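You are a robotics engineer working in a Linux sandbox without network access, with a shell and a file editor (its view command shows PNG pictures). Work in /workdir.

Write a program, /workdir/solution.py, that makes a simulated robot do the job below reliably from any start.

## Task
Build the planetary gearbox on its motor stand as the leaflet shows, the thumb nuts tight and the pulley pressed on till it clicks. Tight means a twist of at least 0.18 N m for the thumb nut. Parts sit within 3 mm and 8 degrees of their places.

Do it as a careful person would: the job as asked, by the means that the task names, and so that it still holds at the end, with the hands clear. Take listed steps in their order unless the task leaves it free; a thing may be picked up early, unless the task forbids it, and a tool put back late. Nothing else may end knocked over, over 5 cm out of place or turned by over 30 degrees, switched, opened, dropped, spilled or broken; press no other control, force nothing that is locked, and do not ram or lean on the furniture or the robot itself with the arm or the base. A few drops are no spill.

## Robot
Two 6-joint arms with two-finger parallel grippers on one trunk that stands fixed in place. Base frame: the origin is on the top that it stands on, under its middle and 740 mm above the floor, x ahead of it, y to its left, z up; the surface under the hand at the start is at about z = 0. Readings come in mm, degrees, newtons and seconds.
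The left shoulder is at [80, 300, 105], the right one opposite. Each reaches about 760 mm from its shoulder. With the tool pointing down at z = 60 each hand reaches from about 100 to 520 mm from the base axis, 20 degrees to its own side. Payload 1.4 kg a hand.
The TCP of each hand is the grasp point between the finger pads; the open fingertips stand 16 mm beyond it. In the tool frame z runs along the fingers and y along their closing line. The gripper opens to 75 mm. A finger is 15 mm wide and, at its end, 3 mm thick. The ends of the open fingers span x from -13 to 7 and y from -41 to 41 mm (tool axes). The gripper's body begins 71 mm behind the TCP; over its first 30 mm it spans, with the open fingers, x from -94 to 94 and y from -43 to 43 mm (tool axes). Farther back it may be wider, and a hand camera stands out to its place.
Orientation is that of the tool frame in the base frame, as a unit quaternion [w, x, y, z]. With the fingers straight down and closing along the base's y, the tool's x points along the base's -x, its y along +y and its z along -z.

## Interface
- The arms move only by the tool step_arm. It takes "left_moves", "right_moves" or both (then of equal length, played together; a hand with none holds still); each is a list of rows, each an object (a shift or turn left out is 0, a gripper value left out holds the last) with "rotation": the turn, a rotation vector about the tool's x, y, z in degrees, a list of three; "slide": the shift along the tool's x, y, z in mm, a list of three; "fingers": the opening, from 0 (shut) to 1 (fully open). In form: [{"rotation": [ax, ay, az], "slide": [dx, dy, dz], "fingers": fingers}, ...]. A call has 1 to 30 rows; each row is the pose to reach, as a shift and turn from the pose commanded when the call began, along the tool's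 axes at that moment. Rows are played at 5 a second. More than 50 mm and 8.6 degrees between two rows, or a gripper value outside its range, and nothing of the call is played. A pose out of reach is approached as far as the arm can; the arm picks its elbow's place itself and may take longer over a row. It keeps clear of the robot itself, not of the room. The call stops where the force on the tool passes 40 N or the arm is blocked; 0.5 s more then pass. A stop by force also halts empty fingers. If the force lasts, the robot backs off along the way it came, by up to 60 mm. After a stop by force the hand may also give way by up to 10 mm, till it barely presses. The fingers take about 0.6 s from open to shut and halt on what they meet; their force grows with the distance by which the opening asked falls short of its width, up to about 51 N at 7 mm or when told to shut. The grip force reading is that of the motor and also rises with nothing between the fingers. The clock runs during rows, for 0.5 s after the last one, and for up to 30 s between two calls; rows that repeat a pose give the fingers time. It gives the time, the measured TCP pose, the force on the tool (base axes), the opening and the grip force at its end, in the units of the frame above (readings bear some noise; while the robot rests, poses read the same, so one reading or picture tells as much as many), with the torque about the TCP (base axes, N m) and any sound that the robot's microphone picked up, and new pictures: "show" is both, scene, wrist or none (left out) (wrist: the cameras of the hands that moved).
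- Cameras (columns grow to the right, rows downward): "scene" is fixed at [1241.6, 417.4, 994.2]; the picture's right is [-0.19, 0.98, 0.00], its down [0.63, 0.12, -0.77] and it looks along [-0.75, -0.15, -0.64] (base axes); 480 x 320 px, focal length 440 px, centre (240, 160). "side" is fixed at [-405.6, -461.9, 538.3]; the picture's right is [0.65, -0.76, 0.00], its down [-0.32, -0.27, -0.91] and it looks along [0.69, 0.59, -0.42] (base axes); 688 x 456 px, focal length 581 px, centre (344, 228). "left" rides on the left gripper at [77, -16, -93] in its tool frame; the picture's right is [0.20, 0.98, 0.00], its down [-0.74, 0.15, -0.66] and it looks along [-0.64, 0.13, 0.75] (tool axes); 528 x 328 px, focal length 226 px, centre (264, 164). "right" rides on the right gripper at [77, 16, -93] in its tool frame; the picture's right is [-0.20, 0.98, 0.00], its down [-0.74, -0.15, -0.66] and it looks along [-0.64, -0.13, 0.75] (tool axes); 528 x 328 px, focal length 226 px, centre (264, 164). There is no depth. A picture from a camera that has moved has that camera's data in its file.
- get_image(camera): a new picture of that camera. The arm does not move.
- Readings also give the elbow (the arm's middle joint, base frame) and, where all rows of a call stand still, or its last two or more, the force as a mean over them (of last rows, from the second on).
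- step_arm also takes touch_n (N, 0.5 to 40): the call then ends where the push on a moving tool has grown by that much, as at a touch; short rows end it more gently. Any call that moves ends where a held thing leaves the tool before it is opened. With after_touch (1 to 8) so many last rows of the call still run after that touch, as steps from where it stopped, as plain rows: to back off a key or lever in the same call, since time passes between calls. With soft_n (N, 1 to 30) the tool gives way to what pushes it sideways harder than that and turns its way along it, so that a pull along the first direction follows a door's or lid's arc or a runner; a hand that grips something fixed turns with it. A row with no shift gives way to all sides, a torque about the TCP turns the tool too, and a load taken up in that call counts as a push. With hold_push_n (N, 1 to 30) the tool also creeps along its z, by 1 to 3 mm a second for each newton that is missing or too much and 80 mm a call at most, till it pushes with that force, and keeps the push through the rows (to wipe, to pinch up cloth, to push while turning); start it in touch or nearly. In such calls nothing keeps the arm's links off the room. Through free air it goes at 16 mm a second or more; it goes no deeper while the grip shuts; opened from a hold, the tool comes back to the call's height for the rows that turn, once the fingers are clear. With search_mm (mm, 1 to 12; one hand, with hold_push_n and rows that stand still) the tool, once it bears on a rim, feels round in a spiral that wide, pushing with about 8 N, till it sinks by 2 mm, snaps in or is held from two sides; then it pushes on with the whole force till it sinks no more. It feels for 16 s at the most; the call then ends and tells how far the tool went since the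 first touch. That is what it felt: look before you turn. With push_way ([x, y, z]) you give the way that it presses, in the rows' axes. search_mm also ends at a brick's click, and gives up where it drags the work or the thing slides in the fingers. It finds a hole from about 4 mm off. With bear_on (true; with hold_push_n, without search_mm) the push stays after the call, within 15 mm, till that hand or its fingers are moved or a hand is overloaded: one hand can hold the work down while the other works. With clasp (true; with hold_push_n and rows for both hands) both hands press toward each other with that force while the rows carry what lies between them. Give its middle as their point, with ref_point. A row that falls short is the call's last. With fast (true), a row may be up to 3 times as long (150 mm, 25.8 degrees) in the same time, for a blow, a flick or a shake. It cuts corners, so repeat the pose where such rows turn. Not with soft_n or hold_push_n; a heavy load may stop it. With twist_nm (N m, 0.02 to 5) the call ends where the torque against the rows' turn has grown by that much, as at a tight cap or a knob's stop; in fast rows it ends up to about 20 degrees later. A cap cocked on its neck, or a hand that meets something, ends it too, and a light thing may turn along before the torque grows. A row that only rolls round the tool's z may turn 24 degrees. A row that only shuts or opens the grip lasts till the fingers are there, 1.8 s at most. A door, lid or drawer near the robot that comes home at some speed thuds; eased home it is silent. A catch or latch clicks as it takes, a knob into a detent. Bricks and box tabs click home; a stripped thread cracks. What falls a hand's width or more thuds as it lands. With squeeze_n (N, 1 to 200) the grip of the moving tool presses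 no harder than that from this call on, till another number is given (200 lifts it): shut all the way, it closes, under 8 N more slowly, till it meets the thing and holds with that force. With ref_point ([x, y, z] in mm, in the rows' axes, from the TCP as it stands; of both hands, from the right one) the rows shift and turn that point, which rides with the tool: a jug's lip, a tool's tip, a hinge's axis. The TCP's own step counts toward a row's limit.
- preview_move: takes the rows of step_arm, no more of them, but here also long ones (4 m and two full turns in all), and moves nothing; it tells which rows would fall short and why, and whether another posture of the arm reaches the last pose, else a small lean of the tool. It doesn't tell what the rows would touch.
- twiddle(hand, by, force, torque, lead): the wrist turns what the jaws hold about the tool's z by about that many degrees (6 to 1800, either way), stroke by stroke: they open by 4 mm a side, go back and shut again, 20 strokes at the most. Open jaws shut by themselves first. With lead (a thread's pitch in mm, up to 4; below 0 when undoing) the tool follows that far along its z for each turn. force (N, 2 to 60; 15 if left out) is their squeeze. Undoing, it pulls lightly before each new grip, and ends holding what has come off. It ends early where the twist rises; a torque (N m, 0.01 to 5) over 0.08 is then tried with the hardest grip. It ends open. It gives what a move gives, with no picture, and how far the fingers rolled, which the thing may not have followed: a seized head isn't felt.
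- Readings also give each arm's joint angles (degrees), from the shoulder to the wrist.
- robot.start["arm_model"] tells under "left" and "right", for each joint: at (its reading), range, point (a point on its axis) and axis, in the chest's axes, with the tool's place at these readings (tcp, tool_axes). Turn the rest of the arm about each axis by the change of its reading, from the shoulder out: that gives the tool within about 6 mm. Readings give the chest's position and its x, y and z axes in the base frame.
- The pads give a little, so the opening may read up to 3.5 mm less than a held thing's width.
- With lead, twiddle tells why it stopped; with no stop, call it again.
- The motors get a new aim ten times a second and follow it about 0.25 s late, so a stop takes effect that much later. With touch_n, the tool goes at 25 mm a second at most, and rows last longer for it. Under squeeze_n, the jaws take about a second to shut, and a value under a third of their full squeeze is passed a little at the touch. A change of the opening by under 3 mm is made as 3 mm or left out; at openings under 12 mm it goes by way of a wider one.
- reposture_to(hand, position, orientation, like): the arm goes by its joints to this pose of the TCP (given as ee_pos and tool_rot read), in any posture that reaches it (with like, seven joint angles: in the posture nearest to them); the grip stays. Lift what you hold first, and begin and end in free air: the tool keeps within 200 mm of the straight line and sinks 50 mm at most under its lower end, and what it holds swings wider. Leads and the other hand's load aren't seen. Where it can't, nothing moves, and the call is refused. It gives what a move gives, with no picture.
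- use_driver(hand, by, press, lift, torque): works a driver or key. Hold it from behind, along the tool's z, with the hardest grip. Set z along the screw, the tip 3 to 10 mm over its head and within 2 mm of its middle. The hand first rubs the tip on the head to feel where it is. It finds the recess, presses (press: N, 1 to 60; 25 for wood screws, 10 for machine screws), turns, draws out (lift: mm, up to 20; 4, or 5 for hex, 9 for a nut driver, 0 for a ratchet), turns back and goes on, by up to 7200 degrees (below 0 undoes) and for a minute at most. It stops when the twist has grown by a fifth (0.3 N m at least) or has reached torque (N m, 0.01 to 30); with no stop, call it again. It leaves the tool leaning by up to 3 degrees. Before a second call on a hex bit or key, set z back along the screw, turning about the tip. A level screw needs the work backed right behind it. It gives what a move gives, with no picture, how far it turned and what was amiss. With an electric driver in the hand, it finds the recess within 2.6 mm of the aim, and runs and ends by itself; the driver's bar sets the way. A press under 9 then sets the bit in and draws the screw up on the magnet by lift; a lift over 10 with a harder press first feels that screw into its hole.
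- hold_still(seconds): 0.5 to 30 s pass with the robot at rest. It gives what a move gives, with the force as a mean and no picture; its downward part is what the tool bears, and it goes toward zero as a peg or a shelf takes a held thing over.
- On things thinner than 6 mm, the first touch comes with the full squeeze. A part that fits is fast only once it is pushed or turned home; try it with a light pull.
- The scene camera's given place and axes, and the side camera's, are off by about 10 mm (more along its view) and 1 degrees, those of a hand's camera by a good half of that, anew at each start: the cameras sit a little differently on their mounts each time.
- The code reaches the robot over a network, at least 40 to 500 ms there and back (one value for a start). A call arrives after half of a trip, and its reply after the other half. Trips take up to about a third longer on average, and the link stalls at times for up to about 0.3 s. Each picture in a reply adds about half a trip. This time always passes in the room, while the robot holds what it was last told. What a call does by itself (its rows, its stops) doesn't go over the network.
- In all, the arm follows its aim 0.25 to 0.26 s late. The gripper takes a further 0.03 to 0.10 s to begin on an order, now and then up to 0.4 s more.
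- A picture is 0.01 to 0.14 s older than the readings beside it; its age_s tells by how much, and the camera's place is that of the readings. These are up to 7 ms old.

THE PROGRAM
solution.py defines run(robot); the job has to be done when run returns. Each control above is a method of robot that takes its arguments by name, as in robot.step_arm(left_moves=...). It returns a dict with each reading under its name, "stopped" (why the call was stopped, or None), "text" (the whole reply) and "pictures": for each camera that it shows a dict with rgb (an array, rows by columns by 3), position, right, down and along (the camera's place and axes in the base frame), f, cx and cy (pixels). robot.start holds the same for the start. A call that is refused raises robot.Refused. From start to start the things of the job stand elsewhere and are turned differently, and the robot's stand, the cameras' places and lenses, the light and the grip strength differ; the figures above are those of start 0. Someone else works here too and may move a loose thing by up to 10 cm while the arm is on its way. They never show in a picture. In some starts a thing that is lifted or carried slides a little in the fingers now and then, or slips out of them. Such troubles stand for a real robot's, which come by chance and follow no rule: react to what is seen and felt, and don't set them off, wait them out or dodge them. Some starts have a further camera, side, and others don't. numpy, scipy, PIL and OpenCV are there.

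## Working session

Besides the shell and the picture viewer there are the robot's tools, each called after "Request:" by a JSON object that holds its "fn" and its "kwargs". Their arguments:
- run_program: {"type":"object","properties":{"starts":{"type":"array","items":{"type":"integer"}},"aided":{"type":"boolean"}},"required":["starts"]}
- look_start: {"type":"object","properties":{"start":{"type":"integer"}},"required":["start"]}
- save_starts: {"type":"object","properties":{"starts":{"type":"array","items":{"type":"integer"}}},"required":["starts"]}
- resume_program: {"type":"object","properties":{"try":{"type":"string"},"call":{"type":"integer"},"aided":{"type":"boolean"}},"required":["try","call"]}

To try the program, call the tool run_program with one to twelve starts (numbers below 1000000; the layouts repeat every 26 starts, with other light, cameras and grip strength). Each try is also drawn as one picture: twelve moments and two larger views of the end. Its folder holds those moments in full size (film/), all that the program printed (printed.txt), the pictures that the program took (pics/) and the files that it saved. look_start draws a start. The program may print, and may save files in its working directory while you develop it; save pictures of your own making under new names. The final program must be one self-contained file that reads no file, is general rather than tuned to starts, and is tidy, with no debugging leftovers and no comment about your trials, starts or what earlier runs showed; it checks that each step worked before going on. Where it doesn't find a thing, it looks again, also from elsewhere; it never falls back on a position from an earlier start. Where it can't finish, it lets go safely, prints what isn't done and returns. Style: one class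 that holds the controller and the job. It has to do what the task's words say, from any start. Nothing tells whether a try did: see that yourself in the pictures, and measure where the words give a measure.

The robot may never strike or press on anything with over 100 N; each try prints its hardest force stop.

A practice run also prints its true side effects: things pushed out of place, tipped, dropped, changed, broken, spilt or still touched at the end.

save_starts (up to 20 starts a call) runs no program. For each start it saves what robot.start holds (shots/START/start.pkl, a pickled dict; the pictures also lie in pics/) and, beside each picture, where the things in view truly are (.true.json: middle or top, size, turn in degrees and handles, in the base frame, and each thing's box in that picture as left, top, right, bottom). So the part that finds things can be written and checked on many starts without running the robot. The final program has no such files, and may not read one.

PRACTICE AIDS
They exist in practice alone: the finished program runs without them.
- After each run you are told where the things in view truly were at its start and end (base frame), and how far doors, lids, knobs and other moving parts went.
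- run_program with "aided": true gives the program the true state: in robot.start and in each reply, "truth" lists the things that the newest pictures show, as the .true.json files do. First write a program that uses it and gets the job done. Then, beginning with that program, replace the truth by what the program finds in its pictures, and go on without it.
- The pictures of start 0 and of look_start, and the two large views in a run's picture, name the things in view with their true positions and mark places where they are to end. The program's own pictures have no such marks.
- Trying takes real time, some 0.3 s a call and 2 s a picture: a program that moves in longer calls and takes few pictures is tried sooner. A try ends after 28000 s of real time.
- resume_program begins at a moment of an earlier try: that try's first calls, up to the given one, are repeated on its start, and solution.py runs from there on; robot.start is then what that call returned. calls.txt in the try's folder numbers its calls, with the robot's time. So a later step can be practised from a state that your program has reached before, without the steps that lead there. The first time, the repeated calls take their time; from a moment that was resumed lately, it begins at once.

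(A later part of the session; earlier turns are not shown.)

Request:
{"fn": "run_program", "kwargs": {"starts": [30,34,40,49,55,48,42,31,35,37,50,44], "aided": true}}

```text
start 30: the program ran to its end; ended at 1661 s after 820 calls; force stops 0; side effects: none; picture: runs/039_start30/film.png
truly, at the start (base frame, mm): gearbox motor stand middle [251.0, 210.0, 61.0], turned 40.0 degrees; planet carrier middle [412.0, 671.0, 12.0], turned 51.0 degrees; sun gear middle [358.0, -307.0, 7.0], turned -28.0 degrees; planet gear middle [397.0, -142.0, 7.0], turned 147.0 degrees; planet gear middle [265.0, 60.0, 7.0], turned 4.0 degrees; planet gear middle [499.0, -141.0, 7.0], turned -55.0 degrees; ring gear middle [439.0, 205.0, 12.0], turned -165.0 degrees; geared carrier plate middle [389.0, 544.0, 12.0], turned -6.0 degrees; planet carrier middle [319.0, 375.0, 12.0], turned 31.0 degrees; planet gear middle [63.0, 87.0, 7.0], turned -85.0 degrees; planet gear middle [305.0, -232.0, 7.0], turned -131.0 degrees; planet gear middle [164.0, -260.0, 7.0], turned -61.0 degrees; ring gear middle [170.0, 407.0, 12.0], turned -90.0 degrees; output plate middle [271.0, 600.0, 18.0], turned -138.0 degrees; gearbox cover middle [457.0, -23.0, 7.0], turned -6.0 degrees; ball bearing middle [345.0, 51.0, 5.0], turned -62.0 degrees
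truly, at the end (base frame, mm): gearbox motor stand middle [252.0, 210.0, 61.0], turned 40.0 degrees; planet carrier middle [265.0, 222.0, 91.0], turned 39.0 degrees; sun gear middle [260.0, 217.0, 68.0], turned 40.0 degrees; planet gear middle [231.0, 228.0, 91.0], turned -138.0 degrees; planet gear middle [283.0, 236.0, 68.0], turned 39.0 degrees; planet gear middle [264.0, 187.0, 91.0], turned -138.0 degrees; ring gear middle [259.0, 224.0, 68.0], turned -80.0 degrees; geared carrier plate middle [260.0, 210.0, 87.0], turned -83.0 degrees; planet carrier middle [265.0, 222.0, 68.0], turned 37.0 degrees; planet gear middle [231.0, 228.0, 68.0], turned -109.0 degrees; planet gear middle [262.0, 187.0, 68.0], turned 176.0 degrees; planet gear middle [282.0, 236.0, 91.0], turned 12.0 degrees; ring gear middle [258.0, 224.0, 93.0], turned -80.0 degrees; output plate middle [252.0, 220.0, 116.0], turned 159.0 degrees; gearbox cover middle [255.0, 213.0, 111.0], turned 40.0 degrees; ball bearing middle [259.0, 217.0, 114.0], turned -36.0 degrees
t True q [ 67.   9. 113.  48.  91.  24.]
   #799 t=1628 step_arm {'head pan, tilt': [8.0, 58.0]}
   #800 t=1629 step_arm {'head pan, tilt': [8.0, 58.0]}
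   #802 t=1632 step_arm {'head pan, tilt': [8.0, 58.0]}
    width 38.4 inhand [-0.04  0.23  0.17 -0.22  0.17 -0.03]
   #803 t=1635 step_arm {'head pan, tilt': [8.0, 58.0]}
   #804 t=1636 step_arm {'head pan, tilt': [8.0, 58.0]}
   look 271 BAD ['planet 0.27 c1.00 s0 e0.2 x1.2']
   #806 t=1641 step_arm {'head pan, tilt': [8.0, 58.0]}
    #807 line up [-0.05 -0.05 16.97  0.07  0.33  0.21] 
   #808 t=1645 step_arm {'head pan, tilt': [8.0, 58.0]}
    #808 sink 9.0 [ 0.01 -0.17  9.01 -0.01  0.06  0.12] 
   #809 t=1647 step_arm {'head pan, tilt': [8.0, 58.0]}
    #809 sink 6.0 [-0.09 -1.13  6.22 -0.14  0.13 -0.13] 
   #810 t=1648 step_arm {'head pan, tilt': [8.0, 58.0]}
   #811 t=1649 step_arm {'head pan, tilt': [8.0, 58.0]}
    #811 press [1.4, -0.9, 16.6] [254.9 216.6 136.6]  
   #812 t=1650 step_arm {'head pan, tilt': [8.0, 58.0], 'heard': 'snap'}
    #812 press [0.7, -0.2, 21.4] [255.  216.3 133.7]  
   #813 t=1651 step_arm {'head pan, tilt': [8.0, 58.0]}
    #814 seen [-0.18  0.8  -1.04  0.52 -0.08 -0.16] 
   #815 t=1653 step_arm {'head pan, tilt': [8.0, 58.0]}
   #816 t=1654 step_arm {'head pan, tilt': [8.0, 58.0]}
   #817 t=1656 step_arm {'head pan, tilt': [8.0, 58.0]}
    #818 free [-0.13  0.66 -0.79  0.16 -0.28 -0.26] 
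  TRUE stand [260.04 216.75] -140.0 carr(0.3 -1.0 79.0 y59 t0) sun(-0.1 -0.2 61.0 y0 t0) plan(15.0 -27.3 84.0 y-13 t0) plan(-30.0 0.0 61.0 y14 t0) plan(16.1 25.3 84.0 y-13 t0) ring(-0.6 -0.6 56.0 y-0 t0) gear(0.3 -1.1 75.0 y57 t0) carr(0.3 -1.2 56.0 y57 t0) plan(15.0 -27.3 61.0 y-14 t0) plan(17.6 24.0 61.0 y1 t0) plan(-29.2 -0.6 84.0 y-13 t0) ring(0.2 -1.2 80.0 y-0 t0) outp(0.4 -1.1 98.0 y59 t0) cove(-0.2 -0.4 105.0 y0 t0) bear(0.6 -0.9 110.0 y0 t0)
== 19 call 818 t=1656 real 7370 cpu 198
   #819 t=1660 step_arm {'head pan, tilt': [8.0, 58.0]}
   #820 t=1661 step_arm {'head pan, tilt': [8.0, 58.0]}
The gearbox is built.
  TRUE stand [260.04 216.75] -140.0 carr(0.3 -1.0 79.0 y59 t0) sun(-0.1 -0.2 61.0 y0 t0) plan(15.0 -27.3 84.0 y-13 t0) plan(-30.0 0.0 61.0 y14 t0) plan(16.1 25.3 84.0 y-13 t0) ring(-0.6 -0.6 56.0 y-0 t0) gear(0.3 -1.1 75.0 y57 t0) carr(0.3 -1.2 56.0 y57 t0) plan(15.0 -27.3 61.0 y-14 t0) plan(17.6 24.0 61.0 y1 t0) plan(-29.2 -0.6 84.0 y-13 t0) ring(0.2 -1.2 80.0 y-0 t0) outp(0.4 -1.1 98.0 y59 t0) cove(-0.2 -0.4 105.0 y0 t0) bear(0.6 -0.9 110.0 y0 t0)
END built 19 real 7661

start 34: the program ran to its end; ended at 1887 s after 802 calls; force stops 0; side effects: none; picture: runs/039_start34/film.png
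truly, at the start (base frame, mm): gearbox motor stand middle [226.0, -12.0, 61.0], turned -19.0 degrees; planet carrier middle [550.0, -21.0, 12.0], turned 6.0 degrees; sun gear middle [30.0, 163.0, 7.0], turned 150.0 degrees; planet gear middle [-30.0, -293.0, 7.0], turned -41.0 degrees; planet gear middle [235.0, -137.0, 7.0], turned -82.0 degrees; planet gear middle [-92.0, -36.0, 7.0], turned -86.0 degrees; ring gear middle [398.0, -140.0, 12.0], turned 170.0 degrees; geared carrier plate middle [386.0, 175.0, 12.0], turned 44.0 degrees; planet carrier middle [651.0, -20.0, 12.0], turned -145.0 degrees; planet gear middle [140.0, 146.0, 7.0], turned 10.0 degrees; planet gear middle [-167.0, -20.0, 7.0], turned -83.0 degrees; planet gear middle [-266.0, -114.0, 7.0], turned 76.0 degrees; ring gear middle [391.0, 17.0, 12.0], turned -180.0 degrees; output plate middle [546.0, 196.0, 18.0], turned 126.0 degrees; gearbox cover middle [-32.0, -151.0, 7.0], turned -160.0 degrees; ball bearing middle [92.0, -120.0, 5.0], turned -148.0 degrees
truly, at the end (base frame, mm): gearbox motor stand middle [222.0, -10.0, 61.0], turned -24.0 degrees; planet carrier middle [231.0, -7.0, 68.0], turned 97.0 degrees; sun gear middle [232.0, -14.0, 68.0], turned -138.0 degrees; planet gear middle [260.0, -26.0, 91.0], turned 5.0 degrees; planet gear middle [208.0, -33.0, 68.0], turned 1.0 degrees; planet gear middle [207.0, -32.0, 91.0], turned -175.0 degrees; ring gear middle [233.0, -20.0, 93.0], turned 96.0 degrees; geared carrier plate middle [239.0, -17.0, 87.0], turned -23.0 degrees; planet carrier middle [226.0, -19.0, 91.0], turned -143.0 degrees; planet gear middle [228.0, 15.0, 68.0], turned 3.0 degrees; planet gear middle [228.0, 15.0, 91.0], turned 96.0 degrees; ring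 gear middle [237.0, -11.0, 68.0], turned -144.0 degrees; output plate middle [226.0, -19.0, 116.0], turned -143.0 degrees; gearbox cover middle [237.0, -11.0, 111.0], turned -144.0 degrees; ball bearing middle [232.0, -14.0, 114.0], turned -152.0 degrees; thumb nut middle [238.0, -72.0, 117.0], turned -179.0 degrees
3.5 130.1]  
    #767 press [-2.1, -1.2, 30.7] [235.9 -23.4 129.8]  
    #768 press [-2.5, -2.2, 34.9] [235.8 -23.4 129.6]  
    #771 pushed [-0.07  0.02  0.01 -0.01 -0.24  0.  ] true [-0.86  0.69  0.    0.65]
  TRUE stand [231.59 -14.27] 156.0 carr(-0.4 0.0 56.0 y-59 t0) sun(-0.3 -0.4 61.0 y6 t0) plan(-30.7 -0.8 84.0 y14 t0) plan(13.9 26.7 61.0 y10 t0) plan(14.3 25.8 84.0 y14 t0) ring(-0.4 -1.0 80.0 y-0 t0) gear(-0.4 -0.4 75.0 y-59 t0) carr(-0.5 0.0 79.0 y-59 t0) plan(-29.8 -0.4 61.0 y11 t0) plan(15.2 -25.3 61.0 y12 t0) plan(15.2 -25.3 84.0 y-15 t0) ring(-0.4 0.4 56.0 y-0 t0) outp(0.5 0.4 98.0 y-59 t0) cove(-0.4 0.4 105.0 y-0 t0) bear(0.7 -0.0 110.0 y0 t0)
== 18 call 771 t=1814 real 6456 cpu 232
  grasp pulley right at [-241. -207.] cost 1.5 tilt 10 direct True q [160.   7. 114.  51.  92.  22.]
    width 38.6 inhand [-0.99  1.12  1.01 -0.07  0.31  0.06]
    #786 line up [-1.81 -2.25 16.71 -0.23  0.3   0.24] 
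    #788 line up [-1.51  0.13 17.39  0.08  0.32 -0.11] 
   look 270 BAD ['planet 0.22 c1.00 s0 e0.2 x1.3']
    #790 line up [ 0.68  0.31 17.64 -0.08 -0.3   0.05] 
    #791 sink 9.6 [0.55 0.89 9.82 0.1  0.06 0.06] 
    #792 sink 6.0 [-0.68  1.24  5.73  0.21  0.08  0.05] 
   #794 t=1875 step_arm {'heard': 'snap'}
    #794 press [0.0, -0.7, 16.9] [235.6 -28.3 136.8]  
   look 271 BAD ['planet 0.26 c1.00 s0 e0.2 x1.4']
    #796 seen [-0.29  0.62 -1.28 -0.   -0.05  0.03] 
   look 272 BAD ['planet 0.30 c1.00 s0 e0.2 x1.2']
    #800 free [-0.19  0.74 -1.43  0.31  0.04  0.06] 
  TRUE stand [231.59 -14.27] 156.0 carr(-0.4 0.0 56.0 y-59 t0) sun(-0.3 -0.4 61.0 y6 t0) plan(-30.7 -0.8 84.0 y14 t0) plan(13.9 26.7 61.0 y10 t0) plan(15.3 26.2 84.0 y14 t0) ring(-0.4 -1.0 80.0 y-0 t0) gear(-0.4 -0.4 75.0 y-59 t0) carr(-0.5 0.0 79.0 y-59 t0) plan(-29.8 -0.4 61.0 y11 t0) plan(15.2 -25.3 61.0 y12 t0) plan(15.2 -25.3 84.0 y-15 t0) ring(-0.4 0.4 56.0 y-0 t0) outp(-0.5 0.0 98.0 y-59 t0) cove(-0.4 0.4 105.0 y-0 t0) bear(-0.3 -0.4 110.0 y0 t0)
== 19 call 800 t=1882 real 6704 cpu 240
The gearbox is built.
  TRUE stand [231.59 -14.27] 156.0 carr(-0.4 0.0 56.0 y-59 t0) sun(-0.3 -0.4 61.0 y6 t0) plan(-30.7 -0.8 84.0 y14 t0) plan(13.9 26.7 61.0 y10 t0) plan(15.3 26.2 84.0 y14 t0) ring(-0.4 -1.0 80.0 y-0 t0) gear(-0.4 -0.4 75.0 y-59 t0) carr(-0.5 0.0 79.0 y-59 t0) plan(-29.8 -0.4 61.0 y11 t0) plan(15.2 -25.3 61.0 y12 t0) plan(15.2 -25.3 84.0 y-15 t0) ring(-0.4 0.4 56.0 y-0 t0) outp(-0.5 0.0 98.0 y-59 t0) cove(-0.4 0.4 105.0 y-0 t0) bear(-0.3 -0.4 110.0 y0 t0)
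END built 19 real 7018

start 40: the program ran to its end; ended at 1708 s after 820 calls; force stops 0; side effects: none; picture: runs/039_start40/film.png
truly, at the start (base frame, mm): gearbox motor stand middle [395.0, 227.0, 61.0], turned 166.0 degrees; planet carrier middle [382.0, 539.0, 12.0], turned 97.0 degrees; sun gear middle [644.0, 35.0, 7.0], turned 141.0 degrees; planet gear middle [375.0, -245.0, 7.0], turned 90.0 degrees; planet gear middle [83.0, -83.0, 7.0], turned -68.0 degrees; planet gear middle [216.0, 171.0, 7.0], turned 134.0 degrees; ring gear middle [430.0, 401.0, 12.0], turned -87.0 degrees; geared carrier plate middle [216.0, 255.0, 12.0], turned -112.0 degrees; planet carrier middle [481.0, 534.0, 12.0], turned -25.0 degrees; planet gear middle [116.0, 142.0, 7.0], turned 156.0 degrees; planet gear middle [267.0, -36.0, 7.0], turned 104.0 degrees; planet gear middle [574.0, -23.0, 7.0], turned -12.0 degrees; ring gear middle [283.0, 391.0, 12.0], turned -90.0 degrees; output plate middle [141.0, 428.0, 18.0], turned 125.0 degrees; gearbox cover middle [343.0, 65.0, 7.0], turned -85.0 degrees; ball bearing middle [163.0, -43.0, 5.0], turned 82.0 degrees
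truly, at the end (base frame, mm): gearbox motor stand middle [390.0, 228.0, 61.0], turned 165.0 degrees; planet carrier middle [385.0, 236.0, 91.0], turned 44.0 degrees; planet gear middle [350.0, 238.0, 91.0], turned 137.0 degrees; planet gear middle [400.0, 251.0, 91.0], turned -13.0 degrees; ring gear middle [377.0, 236.0, 93.0], turned -75.0 degrees; geared carrier plate middle [380.0, 223.0, 87.0], turned -78.0 degrees; planet carrier middle [385.0, 235.0, 68.0], turned 42.0 degrees; planet gear middle [385.0, 201.0, 68.0], turned 90.0 degrees; planet gear middle [401.0, 251.0, 68.0], turned 163.0 degrees; planet gear middle [387.0, 202.0, 91.0], turned -12.0 degrees; ring gear middle [387.0, 229.0, 68.0], turned 165.0 degrees; output plate middle [381.0, 224.0, 116.0], turned -76.0 degrees; gearbox cover middle [375.0, 226.0, 111.0], turned 45.0 degrees; ball bearing middle [379.0, 231.0, 114.0], turned 131.0 degrees; thumb nut middle [436.0, 215.0, 117.0], turned -36.0 degrees; thumb nut middle [365.0, 286.0, 117.0], turned -32.0 degrees
30.7 -0.7 84.0 y-14 t0) plan(15.2 25.1 84.0 y-14 t0) plan(-30.0 0.5 61.0 y-15 t0) ring(-0.9 -1.3 80.0 y0 t0) gear(-1.3 -0.7 75.0 y57 t0) carr(-0.2 -0.8 56.0 y57 t0) plan(12.7 -27.4 61.0 y0 t0) plan(15.2 25.1 61.0 y13 t0) plan(13.6 -27.1 84.0 y-13 t0) ring(0.8 0.2 56.0 y0 t0) outp(-0.4 -0.5 98.0 y58 t0) cove(-0.2 -0.2 105.0 y-0 t0) bear(-0.6 -0.9 110.0 y0 t0)
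== 18 call 770 t=1606 real 6657 cpu 180
  grasp pulley right at [ 465. -302.] cost 9.4 tilt 10 direct False q [-2. 31. 84. 56. 91. 14.]
    width 37.8 inhand [ 0.28 -0.08  0.21 -0.04 -0.03 -0.5 ]
  grasp pulley left at [141.  10.] cost 1.4 tilt 10 direct True q [ 74.   9. 113.  47.  92.  18.]
    width 37.8 inhand [ 1.66  1.52 -1.3   0.15 -0.12  0.29]
   look 277 BAD ['planet 0.25 c1.00 s1 e0.3 x1.3']
   look 278 BAD ['planet 0.29 c1.00 s1 e0.3 x1.4']
    #803 line up [ 0.82 -0.36 16.29  0.39 -0.2   0.48] 
   look 279 BAD ['planet 0.28 c1.00 s0 e0.3 x1.4']
    #805 line up [ 0.    1.05 18.01  0.09 -0.11  0.59] 
    #807 line up [-0.7  -0.29 16.93  0.06 -0.08  0.31] 
    #808 sink 8.9 [ 0.11 -0.79 10.04 -0.44  0.24 -0.04] 
    #809 sink 6.0 [ 0.25 -0.99  5.74 -0.19  0.19 -0.17] 
    #811 press [1.3, -1.0, 17.6] [378.6 229.6 138. ]  
   #812 t=1697 step_arm {'heard': 'snap'}
    #812 press [-0.2, -0.3, 23.1] [377.8 230.  135.6]  
   look 281 BAD ['planet 0.24 c1.00 s0 e0.3 x1.6']
    #814 seen [ 0.2  -0.51 -1.27  0.04  0.03 -0.28] 
   look 282 BAD ['planet 0.26 c1.00 s0 e0.3 x1.3']
    #818 free [ 0.31 -0.4  -1.16 -0.04 -0.05 -0.24] 
  TRUE stand [379.86 230.72] -15.0 carr(-0.3 0.0 79.0 y59 t0) sun(0.3 -0.7 61.0 y0 t0) plan(-30.7 -0.7 84.0 y-13 t0) plan(14.2 24.8 84.0 y-13 t0) plan(-30.0 0.5 61.0 y-15 t0) ring(-0.9 -1.3 80.0 y0 t0) gear(-1.3 -0.7 75.0 y57 t0) carr(-0.2 -0.8 56.0 y57 t0) plan(12.7 -27.4 61.0 y0 t0) plan(15.2 25.1 61.0 y13 t0) plan(14.3 -25.9 84.0 y-12 t0) ring(0.8 0.2 56.0 y0 t0) outp(-0.8 0.4 98.0 y59 t0) cove(-0.2 -0.2 105.0 y-0 t0) bear(-0.9 0.1 110.0 y0 t0)
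== 19 call 818 t=1703 real 6980 cpu 187
The gearbox is built.
  TRUE stand [379.86 230.72] -15.0 carr(-0.3 0.0 79.0 y59 t0) sun(0.3 -0.7 61.0 y0 t0) plan(-30.7 -0.7 84.0 y-13 t0) plan(14.2 24.8 84.0 y-13 t0) plan(-30.0 0.5 61.0 y-15 t0) ring(-0.9 -1.3 80.0 y0 t0) gear(-1.3 -0.7 75.0 y57 t0) carr(-0.2 -0.8 56.0 y57 t0) plan(12.7 -27.4 61.0 y0 t0) plan(15.2 25.1 61.0 y13 t0) plan(14.3 -25.9 84.0 y-12 t0) ring(0.8 0.2 56.0 y0 t0) outp(-0.8 0.4 98.0 y59 t0) cove(-0.2 -0.2 105.0 y-0 t0) bear(-0.9 0.1 110.0 y0 t0)
END built 19 real 7231

start 49: the program ran to its end; ended at 1372 s after 427 calls; force stops 0; side effects: none; picture: runs/039_start49/film.png
truly, at the start (base frame, mm): gearbox motor stand middle [362.0, 30.0, 61.0], turned -28.0 degrees; planet carrier middle [671.0, 55.0, 12.0], turned -79.0 degrees; sun gear middle [-32.0, -100.0, 7.0], turned -176.0 degrees; planet gear middle [314.0, -119.0, 7.0], turned -166.0 degrees; planet gear middle [297.0, -182.0, 7.0], turned -171.0 degrees; planet gear middle [211.0, 103.0, 7.0], turned 89.0 degrees; ring gear middle [528.0, -73.0, 12.0], turned -180.0 degrees; geared carrier plate middle [639.0, 273.0, 12.0], turned 169.0 degrees; planet carrier middle [756.0, -46.0, 12.0], turned 96.0 degrees; planet gear middle [149.0, 187.0, 7.0], turned 67.0 degrees; planet gear middle [184.0, 17.0, 7.0], turned 175.0 degrees; planet gear middle [251.0, 221.0, 7.0], turned -21.0 degrees; ring gear middle [541.0, 67.0, 12.0], turned -180.0 degrees; output plate middle [384.0, 195.0, 18.0], turned 151.0 degrees; gearbox cover middle [192.0, -83.0, 7.0], turned -178.0 degrees; ball bearing middle [-97.0, -8.0, 5.0], turned -51.0 degrees
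truly, at the end (base frame, mm): gearbox motor stand middle [362.0, 30.0, 61.0], turned -28.0 degrees; planet carrier middle [364.0, 21.0, 68.0], turned -148.0 degrees; sun gear middle [-156.0, 39.0, 7.0], turned -149.0 degrees; planet gear middle [314.0, -119.0, 7.0], turned -166.0 degrees; planet gear middle [297.0, -182.0, 7.0], turned -171.0 degrees; planet gear middle [211.0, 103.0, 7.0], turned 89.0 degrees; ring gear middle [528.0, -73.0, 12.0], turned -180.0 degrees; geared carrier plate middle [639.0, 273.0, 12.0], turned 169.0 degrees; planet carrier middle [756.0, -46.0, 12.0], turned 96.0 degrees; planet gear middle [149.0, 187.0, 7.0], turned 67.0 degrees; planet gear middle [184.0, 17.0, 7.0], turned 175.0 degrees; planet gear middle [251.0, 221.0, 7.0], turned -21.0 degrees; ring gear middle [541.0, 67.0, 12.0], turned -180.0 degrees; output plate middle [384.0, 195.0, 18.0], turned 151.0 degrees; gearbox cover middle [192.0, -83.0, 7.0], turned -178.0 degrees; ball bearing middle [-97.0, -8.0, 5.0], turned -51.0 degrees
0 t0) sun(0.6 1.5 74.0 y-29 t0)
== fail7 call 375 t=1203 real 1349 cpu 132
Step 2 (sun): the sun does not go into its seat.
    #381 line up [ 0.5   1.92 17.48  0.43 -0.19 -0.03] true [  1.09   1.63  18.5  -29.  ]
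    #383 line up [-0.2   1.75 18.01  0.48  0.23  0.1 ] true [  0.21   1.16  18.5  -29.  ]
    #385 line up [-0.98  0.62 17.69  0.22  0.08 -0.09] true [ -0.68   0.69  18.5  -29.  ]
    #387 line up [ 0.71 -0.92 15.68  0.15  0.01 -0.27] true [  1.15  -0.6   16.5  -30.  ]
    #388 sink 7.7 [-0.09  0.59 11.45  0.48  0.05 -0.02] 
    #389 wriggle [-1.18  0.78 11.31  0.    0.2  -0.38] 
    #390 wriggle [-1.24  0.8  11.36  0.1   0.34 -0.17] 
    #391 wriggle [ 1.98  0.85 12.15  0.29 -0.21 -0.52] 
    #392 seen [ 3.4  -0.12 12.31  0.17 -0.32 -0.7 ] true [  3.38  -0.55  13.5  -30.  ]
    #394 line up [-0.9  -1.12 14.48 -0.31  0.04  0.17] true [ -0.62  -1.54  14.5  -29.  ]
    #396 line up [-0.37  1.34 16.34 -0.    0.03  0.01] true [  0.21   1.16  16.5  -29.  ]
    #398 line up [ 0.83 -0.63 15.23 -0.18  0.04 -0.09] true [  1.15  -0.6   14.5  -29.  ]
    #400 line up [-0.61 -0.15 16.66  0.22  0.29 -0.03] true [ -0.21  -0.19  17.5  -29.  ]
    #401 sink 8.0 [-0.02  0.21 11.2   0.16 -0.07  0.2 ] 
    #402 sink 3.2 [-0.34  0.32 10.72  0.76 -0.23  0.31] 
    #403 wriggle [-1.54  0.73 11.19  0.34  0.38 -0.54] 
    #404 wriggle [-0.8   0.41 11.05 -0.1   0.2  -0.64] 
    #405 wriggle [ 0.71  0.26 11.96  0.24  0.26 -0.65] 
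    #406 seen [ 1.83 -0.14 12.27  0.26  0.28 -0.75] true [  2.03  -0.13  13.5  -30.  ]
    #408 line up [-0.29 -0.19 16.54 -0.06  0.03  0.27] true [ -0.21  -0.19  16.5  -29.  ]
    #409 sink 8.0 [-0.59  0.08 11.14  0.33 -0.29  0.06] 
    #410 sink 3.1 [-0.46  0.27 10.74  0.34 -0.29  0.02] 
    #411 wriggle [-0.54  0.31 11.09 -0.04 -0.01 -0.57] 
    #412 wriggle [-0.42  0.4  11.1  -0.06  0.11 -0.47] 
    #413 wriggle [ 0.66  2.41 11.88  0.7  -0.38 -0.46] 
    #414 seen [ 0.46  2.85 12.58  0.82 -0.24 -0.51] true [  0.62   2.52  13.5  -30.  ]
  TRUE stand [371.27  25.07] 152.0 carr(0.8 0.5 56.0 y60 t0) sun(-0.6 -2.5 74.0 y30 t1)
== fail8 call 414 t=1327 real 1539 cpu 138
Step 2 (sun): the sun does not go into its seat.
  TRUE stand [371.27  25.07] 152.0 carr(0.8 0.5 56.0 y60 t0)
== end call 425 t=1361 real 1577 cpu 147
Not done: sun, planet, planet, planet, ring, geared plate, carrier, planet, planet, planet, ring, output plate, cover, nut, nut, nut, bearing, pulley.
  TRUE stand [371.27  25.07] 152.0 carr(0.8 0.5 56.0 y60 t0)
END built 1 real 1799

start 55: the program ran to its end; ended at 1633 s after 770 calls; force stops 0; side effects: none; picture: runs/039_start55/film.png
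truly, at the start (base frame, mm): gearbox motor stand middle [202.0, -173.0, 61.0], turned -38.0 degrees; planet carrier middle [543.0, -396.0, 12.0], turned -35.0 degrees; sun gear middle [343.0, 16.0, 7.0], turned 12.0 degrees; planet gear middle [222.0, -73.0, 7.0], turned 23.0 degrees; planet gear middle [406.0, -134.0, 7.0], turned -60.0 degrees; planet gear middle [-30.0, 224.0, 7.0], turned 73.0 degrees; ring gear middle [322.0, -388.0, 12.0], turned 130.0 degrees; geared carrier plate middle [641.0, -348.0, 12.0], turned -4.0 degrees; planet carrier middle [595.0, -489.0, 12.0], turned -162.0 degrees; planet gear middle [-88.0, -72.0, 7.0], turned 138.0 degrees; planet gear middle [-9.0, 116.0, 7.0], turned -2.0 degrees; planet gear middle [262.0, -11.0, 7.0], turned 95.0 degrees; ring gear middle [478.0, -213.0, 12.0], turned 142.0 degrees; output plate middle [429.0, -485.0, 18.0], turned 167.0 degrees; gearbox cover middle [99.0, -119.0, 7.0], turned -138.0 degrees; ball bearing middle [226.0, 204.0, 5.0], turned 165.0 degrees
truly, at the end (base frame, mm): gearbox motor stand middle [188.0, -186.0, 61.0], turned -43.0 degrees; planet carrier middle [198.0, -185.0, 68.0], turned 76.0 degrees; sun gear middle [196.0, -193.0, 68.0], turned 12.0 degrees; planet gear middle [167.0, -201.0, 68.0], turned 50.0 degrees; planet gear middle [203.0, -163.0, 68.0], turned 77.0 degrees; planet gear middle [203.0, -163.0, 91.0], turned -104.0 degrees; ring gear middle [202.0, -191.0, 68.0], turned -163.0 degrees; planet carrier middle [201.0, -198.0, 91.0], turned -44.0 degrees; planet gear middle [167.0, -201.0, 91.0], turned -12.0 degrees; planet gear middle [217.0, -213.0, 91.0], turned -43.0 degrees; planet gear middle [217.0, -213.0, 68.0], turned 51.0 degrees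; ring gear middle [202.0, -191.0, 93.0], turned -163.0 degrees; output plate middle [201.0, -198.0, 116.0], turned -44.0 degrees; gearbox cover middle [201.0, -190.0, 111.0], turned -163.0 degrees; ball bearing middle [195.0, -192.0, 114.0], turned 128.0 degrees; thumb nut middle [153.0, -154.0, 117.0], turned 41.0 degrees
32.5]  
    #737 press [0.0, -0.3, 31.6] [ 195.4 -196.6  132.4]  
    #738 press [0.4, -0.3, 35.8] [ 195.1 -196.2  132.2]  
    #741 pushed [ 0.08 -0.03  0.43  0.24  0.02  0.  ] true [0.23 0.07 0.   0.63]
  TRUE stand [ 195.68 -193.16] 137.0 carr(0.2 -1.0 56.0 y59 t0) sun(-0.1 -0.3 61.0 y-5 t0) plan(15.6 25.3 61.0 y-12 t0) plan(15.2 -27.1 61.0 y15 t0) plan(15.2 -27.1 84.0 y-15 t0) ring(0.1 -0.3 56.0 y0 t0) gear(1.0 -0.3 75.0 y59 t0) carr(1.0 -0.8 79.0 y-60 t0) plan(15.6 25.3 84.0 y-14 t0) plan(-29.1 -0.0 84.0 y-14 t0) plan(-29.1 -0.0 61.0 y-11 t0) ring(0.1 -0.3 80.0 y0 t0) outp(1.0 -0.8 98.0 y-60 t0) cove(1.5 -0.3 105.0 y0 t0) bear(1.3 -0.4 110.0 y-0 t0)
== 18 call 741 t=1578 real 6183 cpu 206
  grasp pulley right at [133.  29.] cost 0.9 tilt 10 direct True q [ 77.  16. 104.  51.  92.  17.]
    width 37.9 inhand [-0.13 -0.47  0.84  0.01 -0.02 -0.07]
   look 258 BAD ['planet 0.29 c1.00 s0 e0.3 x1.2']
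   look 259 BAD ['planet 0.25 c1.00 s0 e0.3 x1.3']
    #755 line up [-1.14 -0.34 16.06  1.99 -1.13 -0.16] 
   look 260 BAD ['planet 0.29 c1.00 s0 e0.3 x1.3']
    #757 line up [ 0.13  0.67 18.73 -0.42  0.15 -0.05] 
    #758 sink 10.0 [ 0.18  0.83 10.67  0.25  0.13 -0.1 ] 
    #759 sink 6.0 [ 0.95  0.07  5.75  0.09  0.18 -0.1 ] 
    #761 press [0.3, -1.0, 15.4] [ 194.6 -198.1  137.3]  
   #762 t=1621 step_arm {'heard': 'snap'}
    #762 press [0.9, 0.8, 21.7] [ 194.8 -198.8  134.7]  
    #764 seen [ 0.31 -0.08 -1.16 -0.01  0.32  1.27] 
    #768 free [ 0.28  0.03 -1.02 -0.07  0.13  0.98] 
  TRUE stand [ 195.68 -193.16] 137.0 carr(0.2 -1.0 56.0 y59 t0) sun(-0.1 -0.3 61.0 y-5 t0) plan(15.6 25.3 61.0 y-12 t0) plan(15.2 -27.1 61.0 y15 t0) plan(15.2 -27.1 84.0 y14 t0) ring(0.1 -0.3 56.0 y0 t0) gear(1.0 -0.3 75.0 y59 t0) carr(0.3 -0.2 79.0 y59 t0) plan(15.6 25.3 84.0 y-14 t0) plan(-29.1 -0.0 84.0 y-15 t0) plan(-29.1 -0.0 61.0 y-11 t0) ring(0.1 -0.3 80.0 y0 t0) outp(0.3 -0.2 98.0 y59 t0) cove(1.5 -0.3 105.0 y0 t0) bear(1.3 -0.4 110.0 y-0 t0)
== 19 call 768 t=1628 real 6440 cpu 211
The gearbox is built.
  TRUE stand [ 195.68 -193.16] 137.0 carr(0.2 -1.0 56.0 y59 t0) sun(-0.1 -0.3 61.0 y-5 t0) plan(15.6 25.3 61.0 y-12 t0) plan(15.2 -27.1 61.0 y15 t0) plan(15.2 -27.1 84.0 y14 t0) ring(0.1 -0.3 56.0 y0 t0) gear(1.0 -0.3 75.0 y59 t0) carr(0.3 -0.2 79.0 y59 t0) plan(15.6 25.3 84.0 y-14 t0) plan(-29.1 -0.0 84.0 y-15 t0) plan(-29.1 -0.0 61.0 y-11 t0) ring(0.1 -0.3 80.0 y0 t0) outp(0.3 -0.2 98.0 y59 t0) cove(1.5 -0.3 105.0 y0 t0) bear(1.3 -0.4 110.0 y-0 t0)
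END built 19 real 6721

start 48: the program ran to its end; ended at 1717 s after 785 calls; force stops 0; side effects: none; picture: runs/039_start48/film.png
truly, at the start (base frame, mm): gearbox motor stand middle [322.0, 208.0, 61.0], turned 93.0 degrees; planet carrier middle [190.0, 333.0, 12.0], turned 164.0 degrees; sun gear middle [291.0, -166.0, 7.0], turned -144.0 degrees; planet gear middle [101.0, -159.0, 7.0], turned 136.0 degrees; planet gear middle [199.0, 187.0, 7.0], turned -97.0 degrees; planet gear middle [522.0, -191.0, 7.0], turned 177.0 degrees; ring gear middle [442.0, 380.0, 12.0], turned 88.0 degrees; geared carrier plate middle [475.0, 553.0, 12.0], turned -54.0 degrees; planet carrier middle [293.0, 619.0, 12.0], turned 117.0 degrees; planet gear middle [492.0, 148.0, 7.0], turned -106.0 degrees; planet gear middle [461.0, -293.0, 7.0], turned -149.0 degrees; ring gear middle [159.0, 479.0, 12.0], turned 172.0 degrees; output plate middle [165.0, 621.0, 18.0], turned 59.0 degrees; gearbox cover middle [408.0, -40.0, 7.0], turned 84.0 degrees; ball bearing middle [165.0, 101.0, 5.0], turned 2.0 degrees; thumb nut middle [482.0, 263.0, 7.0], turned -142.0 degrees
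truly, at the end (base frame, mm): gearbox motor stand middle [321.0, 207.0, 61.0], turned 91.0 degrees; planet carrier middle [321.0, 224.0, 68.0], turned 90.0 degrees; sun gear middle [320.0, 217.0, 68.0], turned -155.0 degrees; planet gear middle [346.0, 202.0, 91.0], turned -147.0 degrees; planet gear middle [346.0, 202.0, 68.0], turned -57.0 degrees; planet gear middle [294.0, 201.0, 91.0], turned -117.0 degrees; ring gear middle [321.0, 210.0, 68.0], turned 91.0 degrees; geared carrier plate middle [314.0, 213.0, 87.0], turned -151.0 degrees; planet carrier middle [320.0, 224.0, 91.0], turned 91.0 degrees; planet gear middle [321.0, 247.0, 68.0], turned -85.0 degrees; planet gear middle [319.0, 247.0, 91.0], turned 63.0 degrees; ring gear middle [321.0, 210.0, 93.0], turned 91.0 degrees; output plate middle [313.0, 213.0, 116.0], turned -149.0 degrees; gearbox cover middle [320.0, 210.0, 111.0], turned 91.0 degrees; ball bearing middle [320.0, 217.0, 114.0], turned 37.0 degrees; thumb nut middle [322.0, 159.0, 117.0], turned -166.0 degrees
.9]  
    #749 press [1.5, 0.0, 23.6] [322.4 220.  129.5]  
    #750 press [1.1, -1.0, 31.7] [322.3 219.7 129.2]  
    #751 press [1.2, -0.9, 34.4] [322.2 219.6 129. ]  
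    #752 press [1.2, 0.4, 37.9] [322.  219.7 128.8]  
    #755 pushed [-0.13 -0.08  0.01 -0.02 -0.16  0.  ] true [0.36 0.37 0.   0.36]
  TRUE stand [320.82 217.5 ] -89.0 carr(1.0 0.2 56.0 y59 t0) sun(0.5 -0.8 61.0 y-6 t0) plan(15.9 24.9 84.0 y-14 t0) plan(15.9 24.9 61.0 y-13 t0) plan(16.0 -27.1 84.0 y-13 t0) ring(1.0 0.1 56.0 y0 t0) gear(0.9 -0.3 75.0 y58 t0) carr(1.0 -0.8 79.0 y59 t0) plan(-29.5 0.7 61.0 y-11 t0) plan(-28.5 -1.3 84.0 y-13 t0) ring(1.0 0.1 80.0 y0 t0) outp(0.6 -1.4 98.0 y-60 t0) cove(1.0 -0.9 105.0 y0 t0) bear(0.5 -0.8 110.0 y0 t0) nut(58.5 0.2 110.0 y0 t0)
== 18 call 755 t=1659 real 6605 cpu 193
  grasp pulley left at [181. -87.] cost 1.4 tilt 10 direct True q [72. 30. 84. 58. 93. 17.]
    width 38.1 inhand [ 0.16 -0.01 -0.49 -0.06 -0.04  0.08]
   look 266 BAD ['planet 0.27 c1.00 s0 e0.2 x1.1']
    #770 line up [ 0.55  0.7  17.62 -0.1   0.24  0.19] 
    #772 line up [ 0.15  0.21 17.11 -0.04  0.34 -0.11] 
    #773 sink 9.1 [-0.43  0.18  9.17 -0.12 -0.1   0.17] 
    #774 sink 6.0 [0.3  0.54 5.41 0.06 0.03 0.17] 
    #776 press [0.0, 0.2, 18.3] [318.2 221.2 136.9]  
   #777 t=1705 step_arm {'heard': 'snap'}
    #777 press [0.0, 0.2, 21.7] [318.3 220.8 134.3]  
    #779 seen [-0.06  0.43 -1.09  0.29  0.12  0.12] 
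   look 270 BAD ['planet 0.30 c1.00 s0 e0.2 x1.1']
    #783 free [-0.1   0.38 -0.91  0.26 -0.16  0.17] 
  TRUE stand [320.82 217.5 ] -89.0 carr(1.0 0.2 56.0 y59 t0) sun(0.5 -0.8 61.0 y-6 t0) plan(15.9 24.9 84.0 y-13 t0) plan(15.9 24.9 61.0 y-13 t0) plan(16.0 -27.1 84.0 y-13 t0) ring(1.0 0.1 56.0 y0 t0) gear(0.9 -0.3 75.0 y58 t0) carr(1.0 -0.7 79.0 y-60 t0) plan(-29.5 0.7 61.0 y-11 t0) plan(-29.5 -1.3 84.0 y-13 t0) ring(1.0 0.1 80.0 y0 t0) outp(0.6 -1.4 98.0 y-60 t0) cove(1.0 -0.9 105.0 y0 t0) bear(0.5 -0.8 110.0 y0 t0) nut(58.5 0.2 110.0 y0 t0)
== 19 call 783 t=1712 real 6839 cpu 197
The gearbox is built.
  TRUE stand [320.82 217.5 ] -89.0 carr(1.0 0.2 56.0 y59 t0) sun(0.5 -0.8 61.0 y-6 t0) plan(15.9 24.9 84.0 y-13 t0) plan(15.9 24.9 61.0 y-13 t0) plan(16.0 -27.1 84.0 y-13 t0) ring(1.0 0.1 56.0 y0 t0) gear(0.9 -0.3 75.0 y58 t0) carr(1.0 -0.7 79.0 y-60 t0) plan(-29.5 0.7 61.0 y-11 t0) plan(-29.5 -1.3 84.0 y-13 t0) ring(1.0 0.1 80.0 y0 t0) outp(0.6 -1.4 98.0 y-60 t0) cove(1.0 -0.9 105.0 y0 t0) bear(0.5 -0.8 110.0 y0 t0) nut(58.5 0.2 110.0 y0 t0)
END built 19 real 7110

start 42: the program ran to its end; ended at 1910 s after 914 calls; force stops 1, the hardest at 40 N; side effects: none; picture: runs/039_start42/film.png
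truly, at the start (base frame, mm): gearbox motor stand middle [431.0, 133.0, 61.0], turned 160.0 degrees; planet carrier middle [454.0, 421.0, 12.0], turned 120.0 degrees; sun gear middle [324.0, -253.0, 7.0], turned 168.0 degrees; planet gear middle [347.0, -130.0, 7.0], turned -102.0 degrees; planet gear middle [516.0, -277.0, 7.0], turned 42.0 degrees; planet gear middle [123.0, -203.0, 7.0], turned -24.0 degrees; ring gear middle [431.0, 291.0, 12.0], turned -90.0 degrees; geared carrier plate middle [239.0, 422.0, 12.0], turned -60.0 degrees; planet carrier middle [354.0, 493.0, 12.0], turned -86.0 degrees; planet gear middle [505.0, -37.0, 7.0], turned 7.0 degrees; planet gear middle [250.0, -101.0, 7.0], turned 90.0 degrees; planet gear middle [261.0, 6.0, 7.0], turned 103.0 degrees; ring gear middle [206.0, 221.0, 12.0], turned 173.0 degrees; output plate middle [124.0, 410.0, 18.0], turned -82.0 degrees; gearbox cover middle [554.0, -154.0, 7.0], turned -178.0 degrees; ball bearing middle [348.0, 0.0, 5.0], turned 132.0 degrees
truly, at the end (base frame, mm): gearbox motor stand middle [430.0, 133.0, 61.0], turned 160.0 degrees; planet carrier middle [425.0, 141.0, 91.0], turned 40.0 degrees; sun gear middle [420.0, 136.0, 68.0], turned -147.0 degrees; planet gear middle [443.0, 154.0, 68.0], turned 13.0 degrees; planet gear middle [425.0, 106.0, 91.0], turned 103.0 degrees; planet gear middle [391.0, 146.0, 91.0], turned 74.0 degrees; ring gear middle [418.0, 142.0, 93.0], turned -80.0 degrees; geared carrier plate middle [425.0, 141.0, 87.0], turned 37.0 degrees; planet carrier middle [425.0, 141.0, 68.0], turned 38.0 degrees; planet gear middle [443.0, 155.0, 91.0], turned 71.0 degrees; planet gear middle [423.0, 107.0, 68.0], turned 73.0 degrees; planet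 gear middle [391.0, 148.0, 68.0], turned 73.0 degrees; ring gear middle [426.0, 134.0, 68.0], turned 160.0 degrees; output plate middle [412.0, 139.0, 116.0], turned 160.0 degrees; gearbox cover middle [419.0, 142.0, 111.0], turned -80.0 degrees; ball bearing middle [419.0, 136.0, 114.0], turned 160.0 degrees
 '1, the hardest at 40 N'}
   #896 t=1877 step_arm {'stops so far': '1, the hardest at 40 N'}
    width 38.1 inhand [ 1.14 -1.68 -0.08 -0.22  0.04 -0.25]
   #897 t=1881 step_arm {'stops so far': '1, the hardest at 40 N'}
   #898 t=1882 step_arm {'stops so far': '1, the hardest at 40 N'}
   #900 t=1888 step_arm {'stops so far': '1, the hardest at 40 N'}
    #901 line up [-0.26 -0.31 15.    0.33  0.36  0.02] 
   #902 t=1892 step_arm {'stops so far': '1, the hardest at 40 N'}
    #902 sink 7.0 [ 0.73 -0.1   7.8  -0.37 -0.11 -0.03] 
   #903 t=1894 step_arm {'stops so far': '1, the hardest at 40 N'}
    #903 sink 6.0 [ 0.3  -0.53  5.71 -0.09 -0.09 -0.22] 
   #904 t=1895 step_arm {'stops so far': '1, the hardest at 40 N'}
   #905 t=1897 step_arm {'stops so far': '1, the hardest at 40 N'}
    #905 press [3.2, -1.6, 19.3] [411.9 140.9 132.9]  
   #906 t=1898 step_arm {'heard': 'snap', 'stops so far': '1, the hardest at 40 N'}
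    #906 press [0.8, -0.8, 24.3] [411.6 142.6 126.9]  
   #907 t=1899 step_arm {'stops so far': '1, the hardest at 40 N'}
    #908 seen [ 0.37 -0.27 -0.99 -0.04 -0.11 -0.1 ] 
   #909 t=1901 step_arm {'stops so far': '1, the hardest at 40 N'}
   #910 t=1902 step_arm {'stops so far': '1, the hardest at 40 N'}
   #911 t=1905 step_arm {'stops so far': '1, the hardest at 40 N'}
    #912 free [ 0.53 -0.09 -0.98 -0.58 -0.32 -0.35] 
  TRUE stand [420.13 136.59] -20.0 carr(-0.7 -0.7 79.0 y60 t0) sun(0.1 -0.6 61.0 y-7 t0) plan(15.5 24.2 61.0 y-12 t0) plan(15.0 -27.1 84.0 y-12 t0) plan(-30.6 -1.1 84.0 y-11 t0) ring(-0.6 -1.3 80.0 y0 t0) gear(-1.0 -0.5 75.0 y57 t0) carr(-0.9 -0.6 56.0 y58 t0) plan(15.2 25.1 84.0 y-14 t0) plan(12.8 -26.8 61.0 y-12 t0) plan(-31.3 0.8 61.0 y-12 t0) ring(-0.1 -0.4 56.0 y0 t0) outp(-1.0 -0.5 98.0 y-60 t0) cove(0.3 -0.9 105.0 y0 t0) bear(-0.9 -0.9 110.0 y0 t0)
== 19 call 912 t=1905 real 7546 cpu 193
   #913 t=1909 step_arm {'stops so far': '1, the hardest at 40 N'}
   #914 t=1910 step_arm {'stops so far': '1, the hardest at 40 N'}
The gearbox is built.
  TRUE stand [420.13 136.59] -20.0 carr(-0.7 -0.7 79.0 y60 t0) sun(0.1 -0.6 61.0 y-7 t0) plan(15.5 24.2 61.0 y-12 t0) plan(15.0 -27.1 84.0 y-12 t0) plan(-30.6 -1.1 84.0 y-11 t0) ring(-0.6 -1.3 80.0 y0 t0) gear(-1.0 -0.5 75.0 y57 t0) carr(-0.9 -0.6 56.0 y58 t0) plan(15.2 25.1 84.0 y-14 t0) plan(12.8 -26.8 61.0 y-12 t0) plan(-31.3 0.8 61.0 y-12 t0) ring(-0.1 -0.4 56.0 y0 t0) outp(-1.0 -0.5 98.0 y-60 t0) cove(0.3 -0.9 105.0 y0 t0) bear(-0.9 -0.9 110.0 y0 t0)
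END built 19 real 7806

start 31: the program ran to its end; ended at 1649 s after 810 calls; force stops 0; side effects: none; picture: runs/039_start31/film.png
truly, at the start (base frame, mm): gearbox motor stand middle [350.0, 149.0, 61.0], turned -93.0 degrees; planet carrier middle [299.0, 470.0, 12.0], turned 81.0 degrees; sun gear middle [310.0, -295.0, 7.0], turned -133.0 degrees; planet gear middle [335.0, -21.0, 7.0], turned 60.0 degrees; planet gear middle [380.0, -363.0, 7.0], turned 124.0 degrees; planet gear middle [396.0, -259.0, 7.0], turned -7.0 degrees; ring gear middle [457.0, 352.0, 12.0], turned 0.0 degrees; geared carrier plate middle [276.0, 608.0, 12.0], turned 104.0 degrees; planet carrier middle [181.0, 455.0, 12.0], turned -175.0 degrees; planet gear middle [128.0, 61.0, 7.0], turned 90.0 degrees; planet gear middle [229.0, 54.0, 7.0], turned -43.0 degrees; planet gear middle [184.0, -134.0, 7.0], turned -27.0 degrees; ring gear middle [283.0, 291.0, 12.0], turned -90.0 degrees; output plate middle [87.0, 151.0, 18.0], turned 82.0 degrees; gearbox cover middle [524.0, -13.0, 7.0], turned 123.0 degrees; ball bearing middle [512.0, -334.0, 5.0], turned 37.0 degrees
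truly, at the end (base frame, mm): gearbox motor stand middle [348.0, 152.0, 61.0], turned -97.0 degrees; planet carrier middle [353.0, 145.0, 91.0], turned 24.0 degrees; sun gear middle [346.0, 142.0, 68.0], turned -96.0 degrees; planet gear middle [322.0, 160.0, 68.0], turned 22.0 degrees; planet gear middle [322.0, 160.0, 91.0], turned -127.0 degrees; planet gear middle [343.0, 112.0, 91.0], turned 23.0 degrees; ring gear middle [340.0, 139.0, 93.0], turned 23.0 degrees; geared carrier plate middle [353.0, 145.0, 87.0], turned 24.0 degrees; planet carrier middle [353.0, 145.0, 68.0], turned 23.0 degrees; planet gear middle [374.0, 154.0, 68.0], turned -159.0 degrees; planet gear middle [343.0, 112.0, 68.0], turned -67.0 degrees; planet gear middle [374.0, 154.0, 91.0], turned 171.0 degrees; ring gear middle [347.0, 148.0, 68.0], turned -97.0 degrees; output plate middle [353.0, 145.0, 116.0], turned 24.0 degrees; gearbox cover middle [352.0, 138.0, 111.0], turned 143.0 degrees; ball bearing middle [346.0, 142.0, 114.0], turned 177.0 degrees
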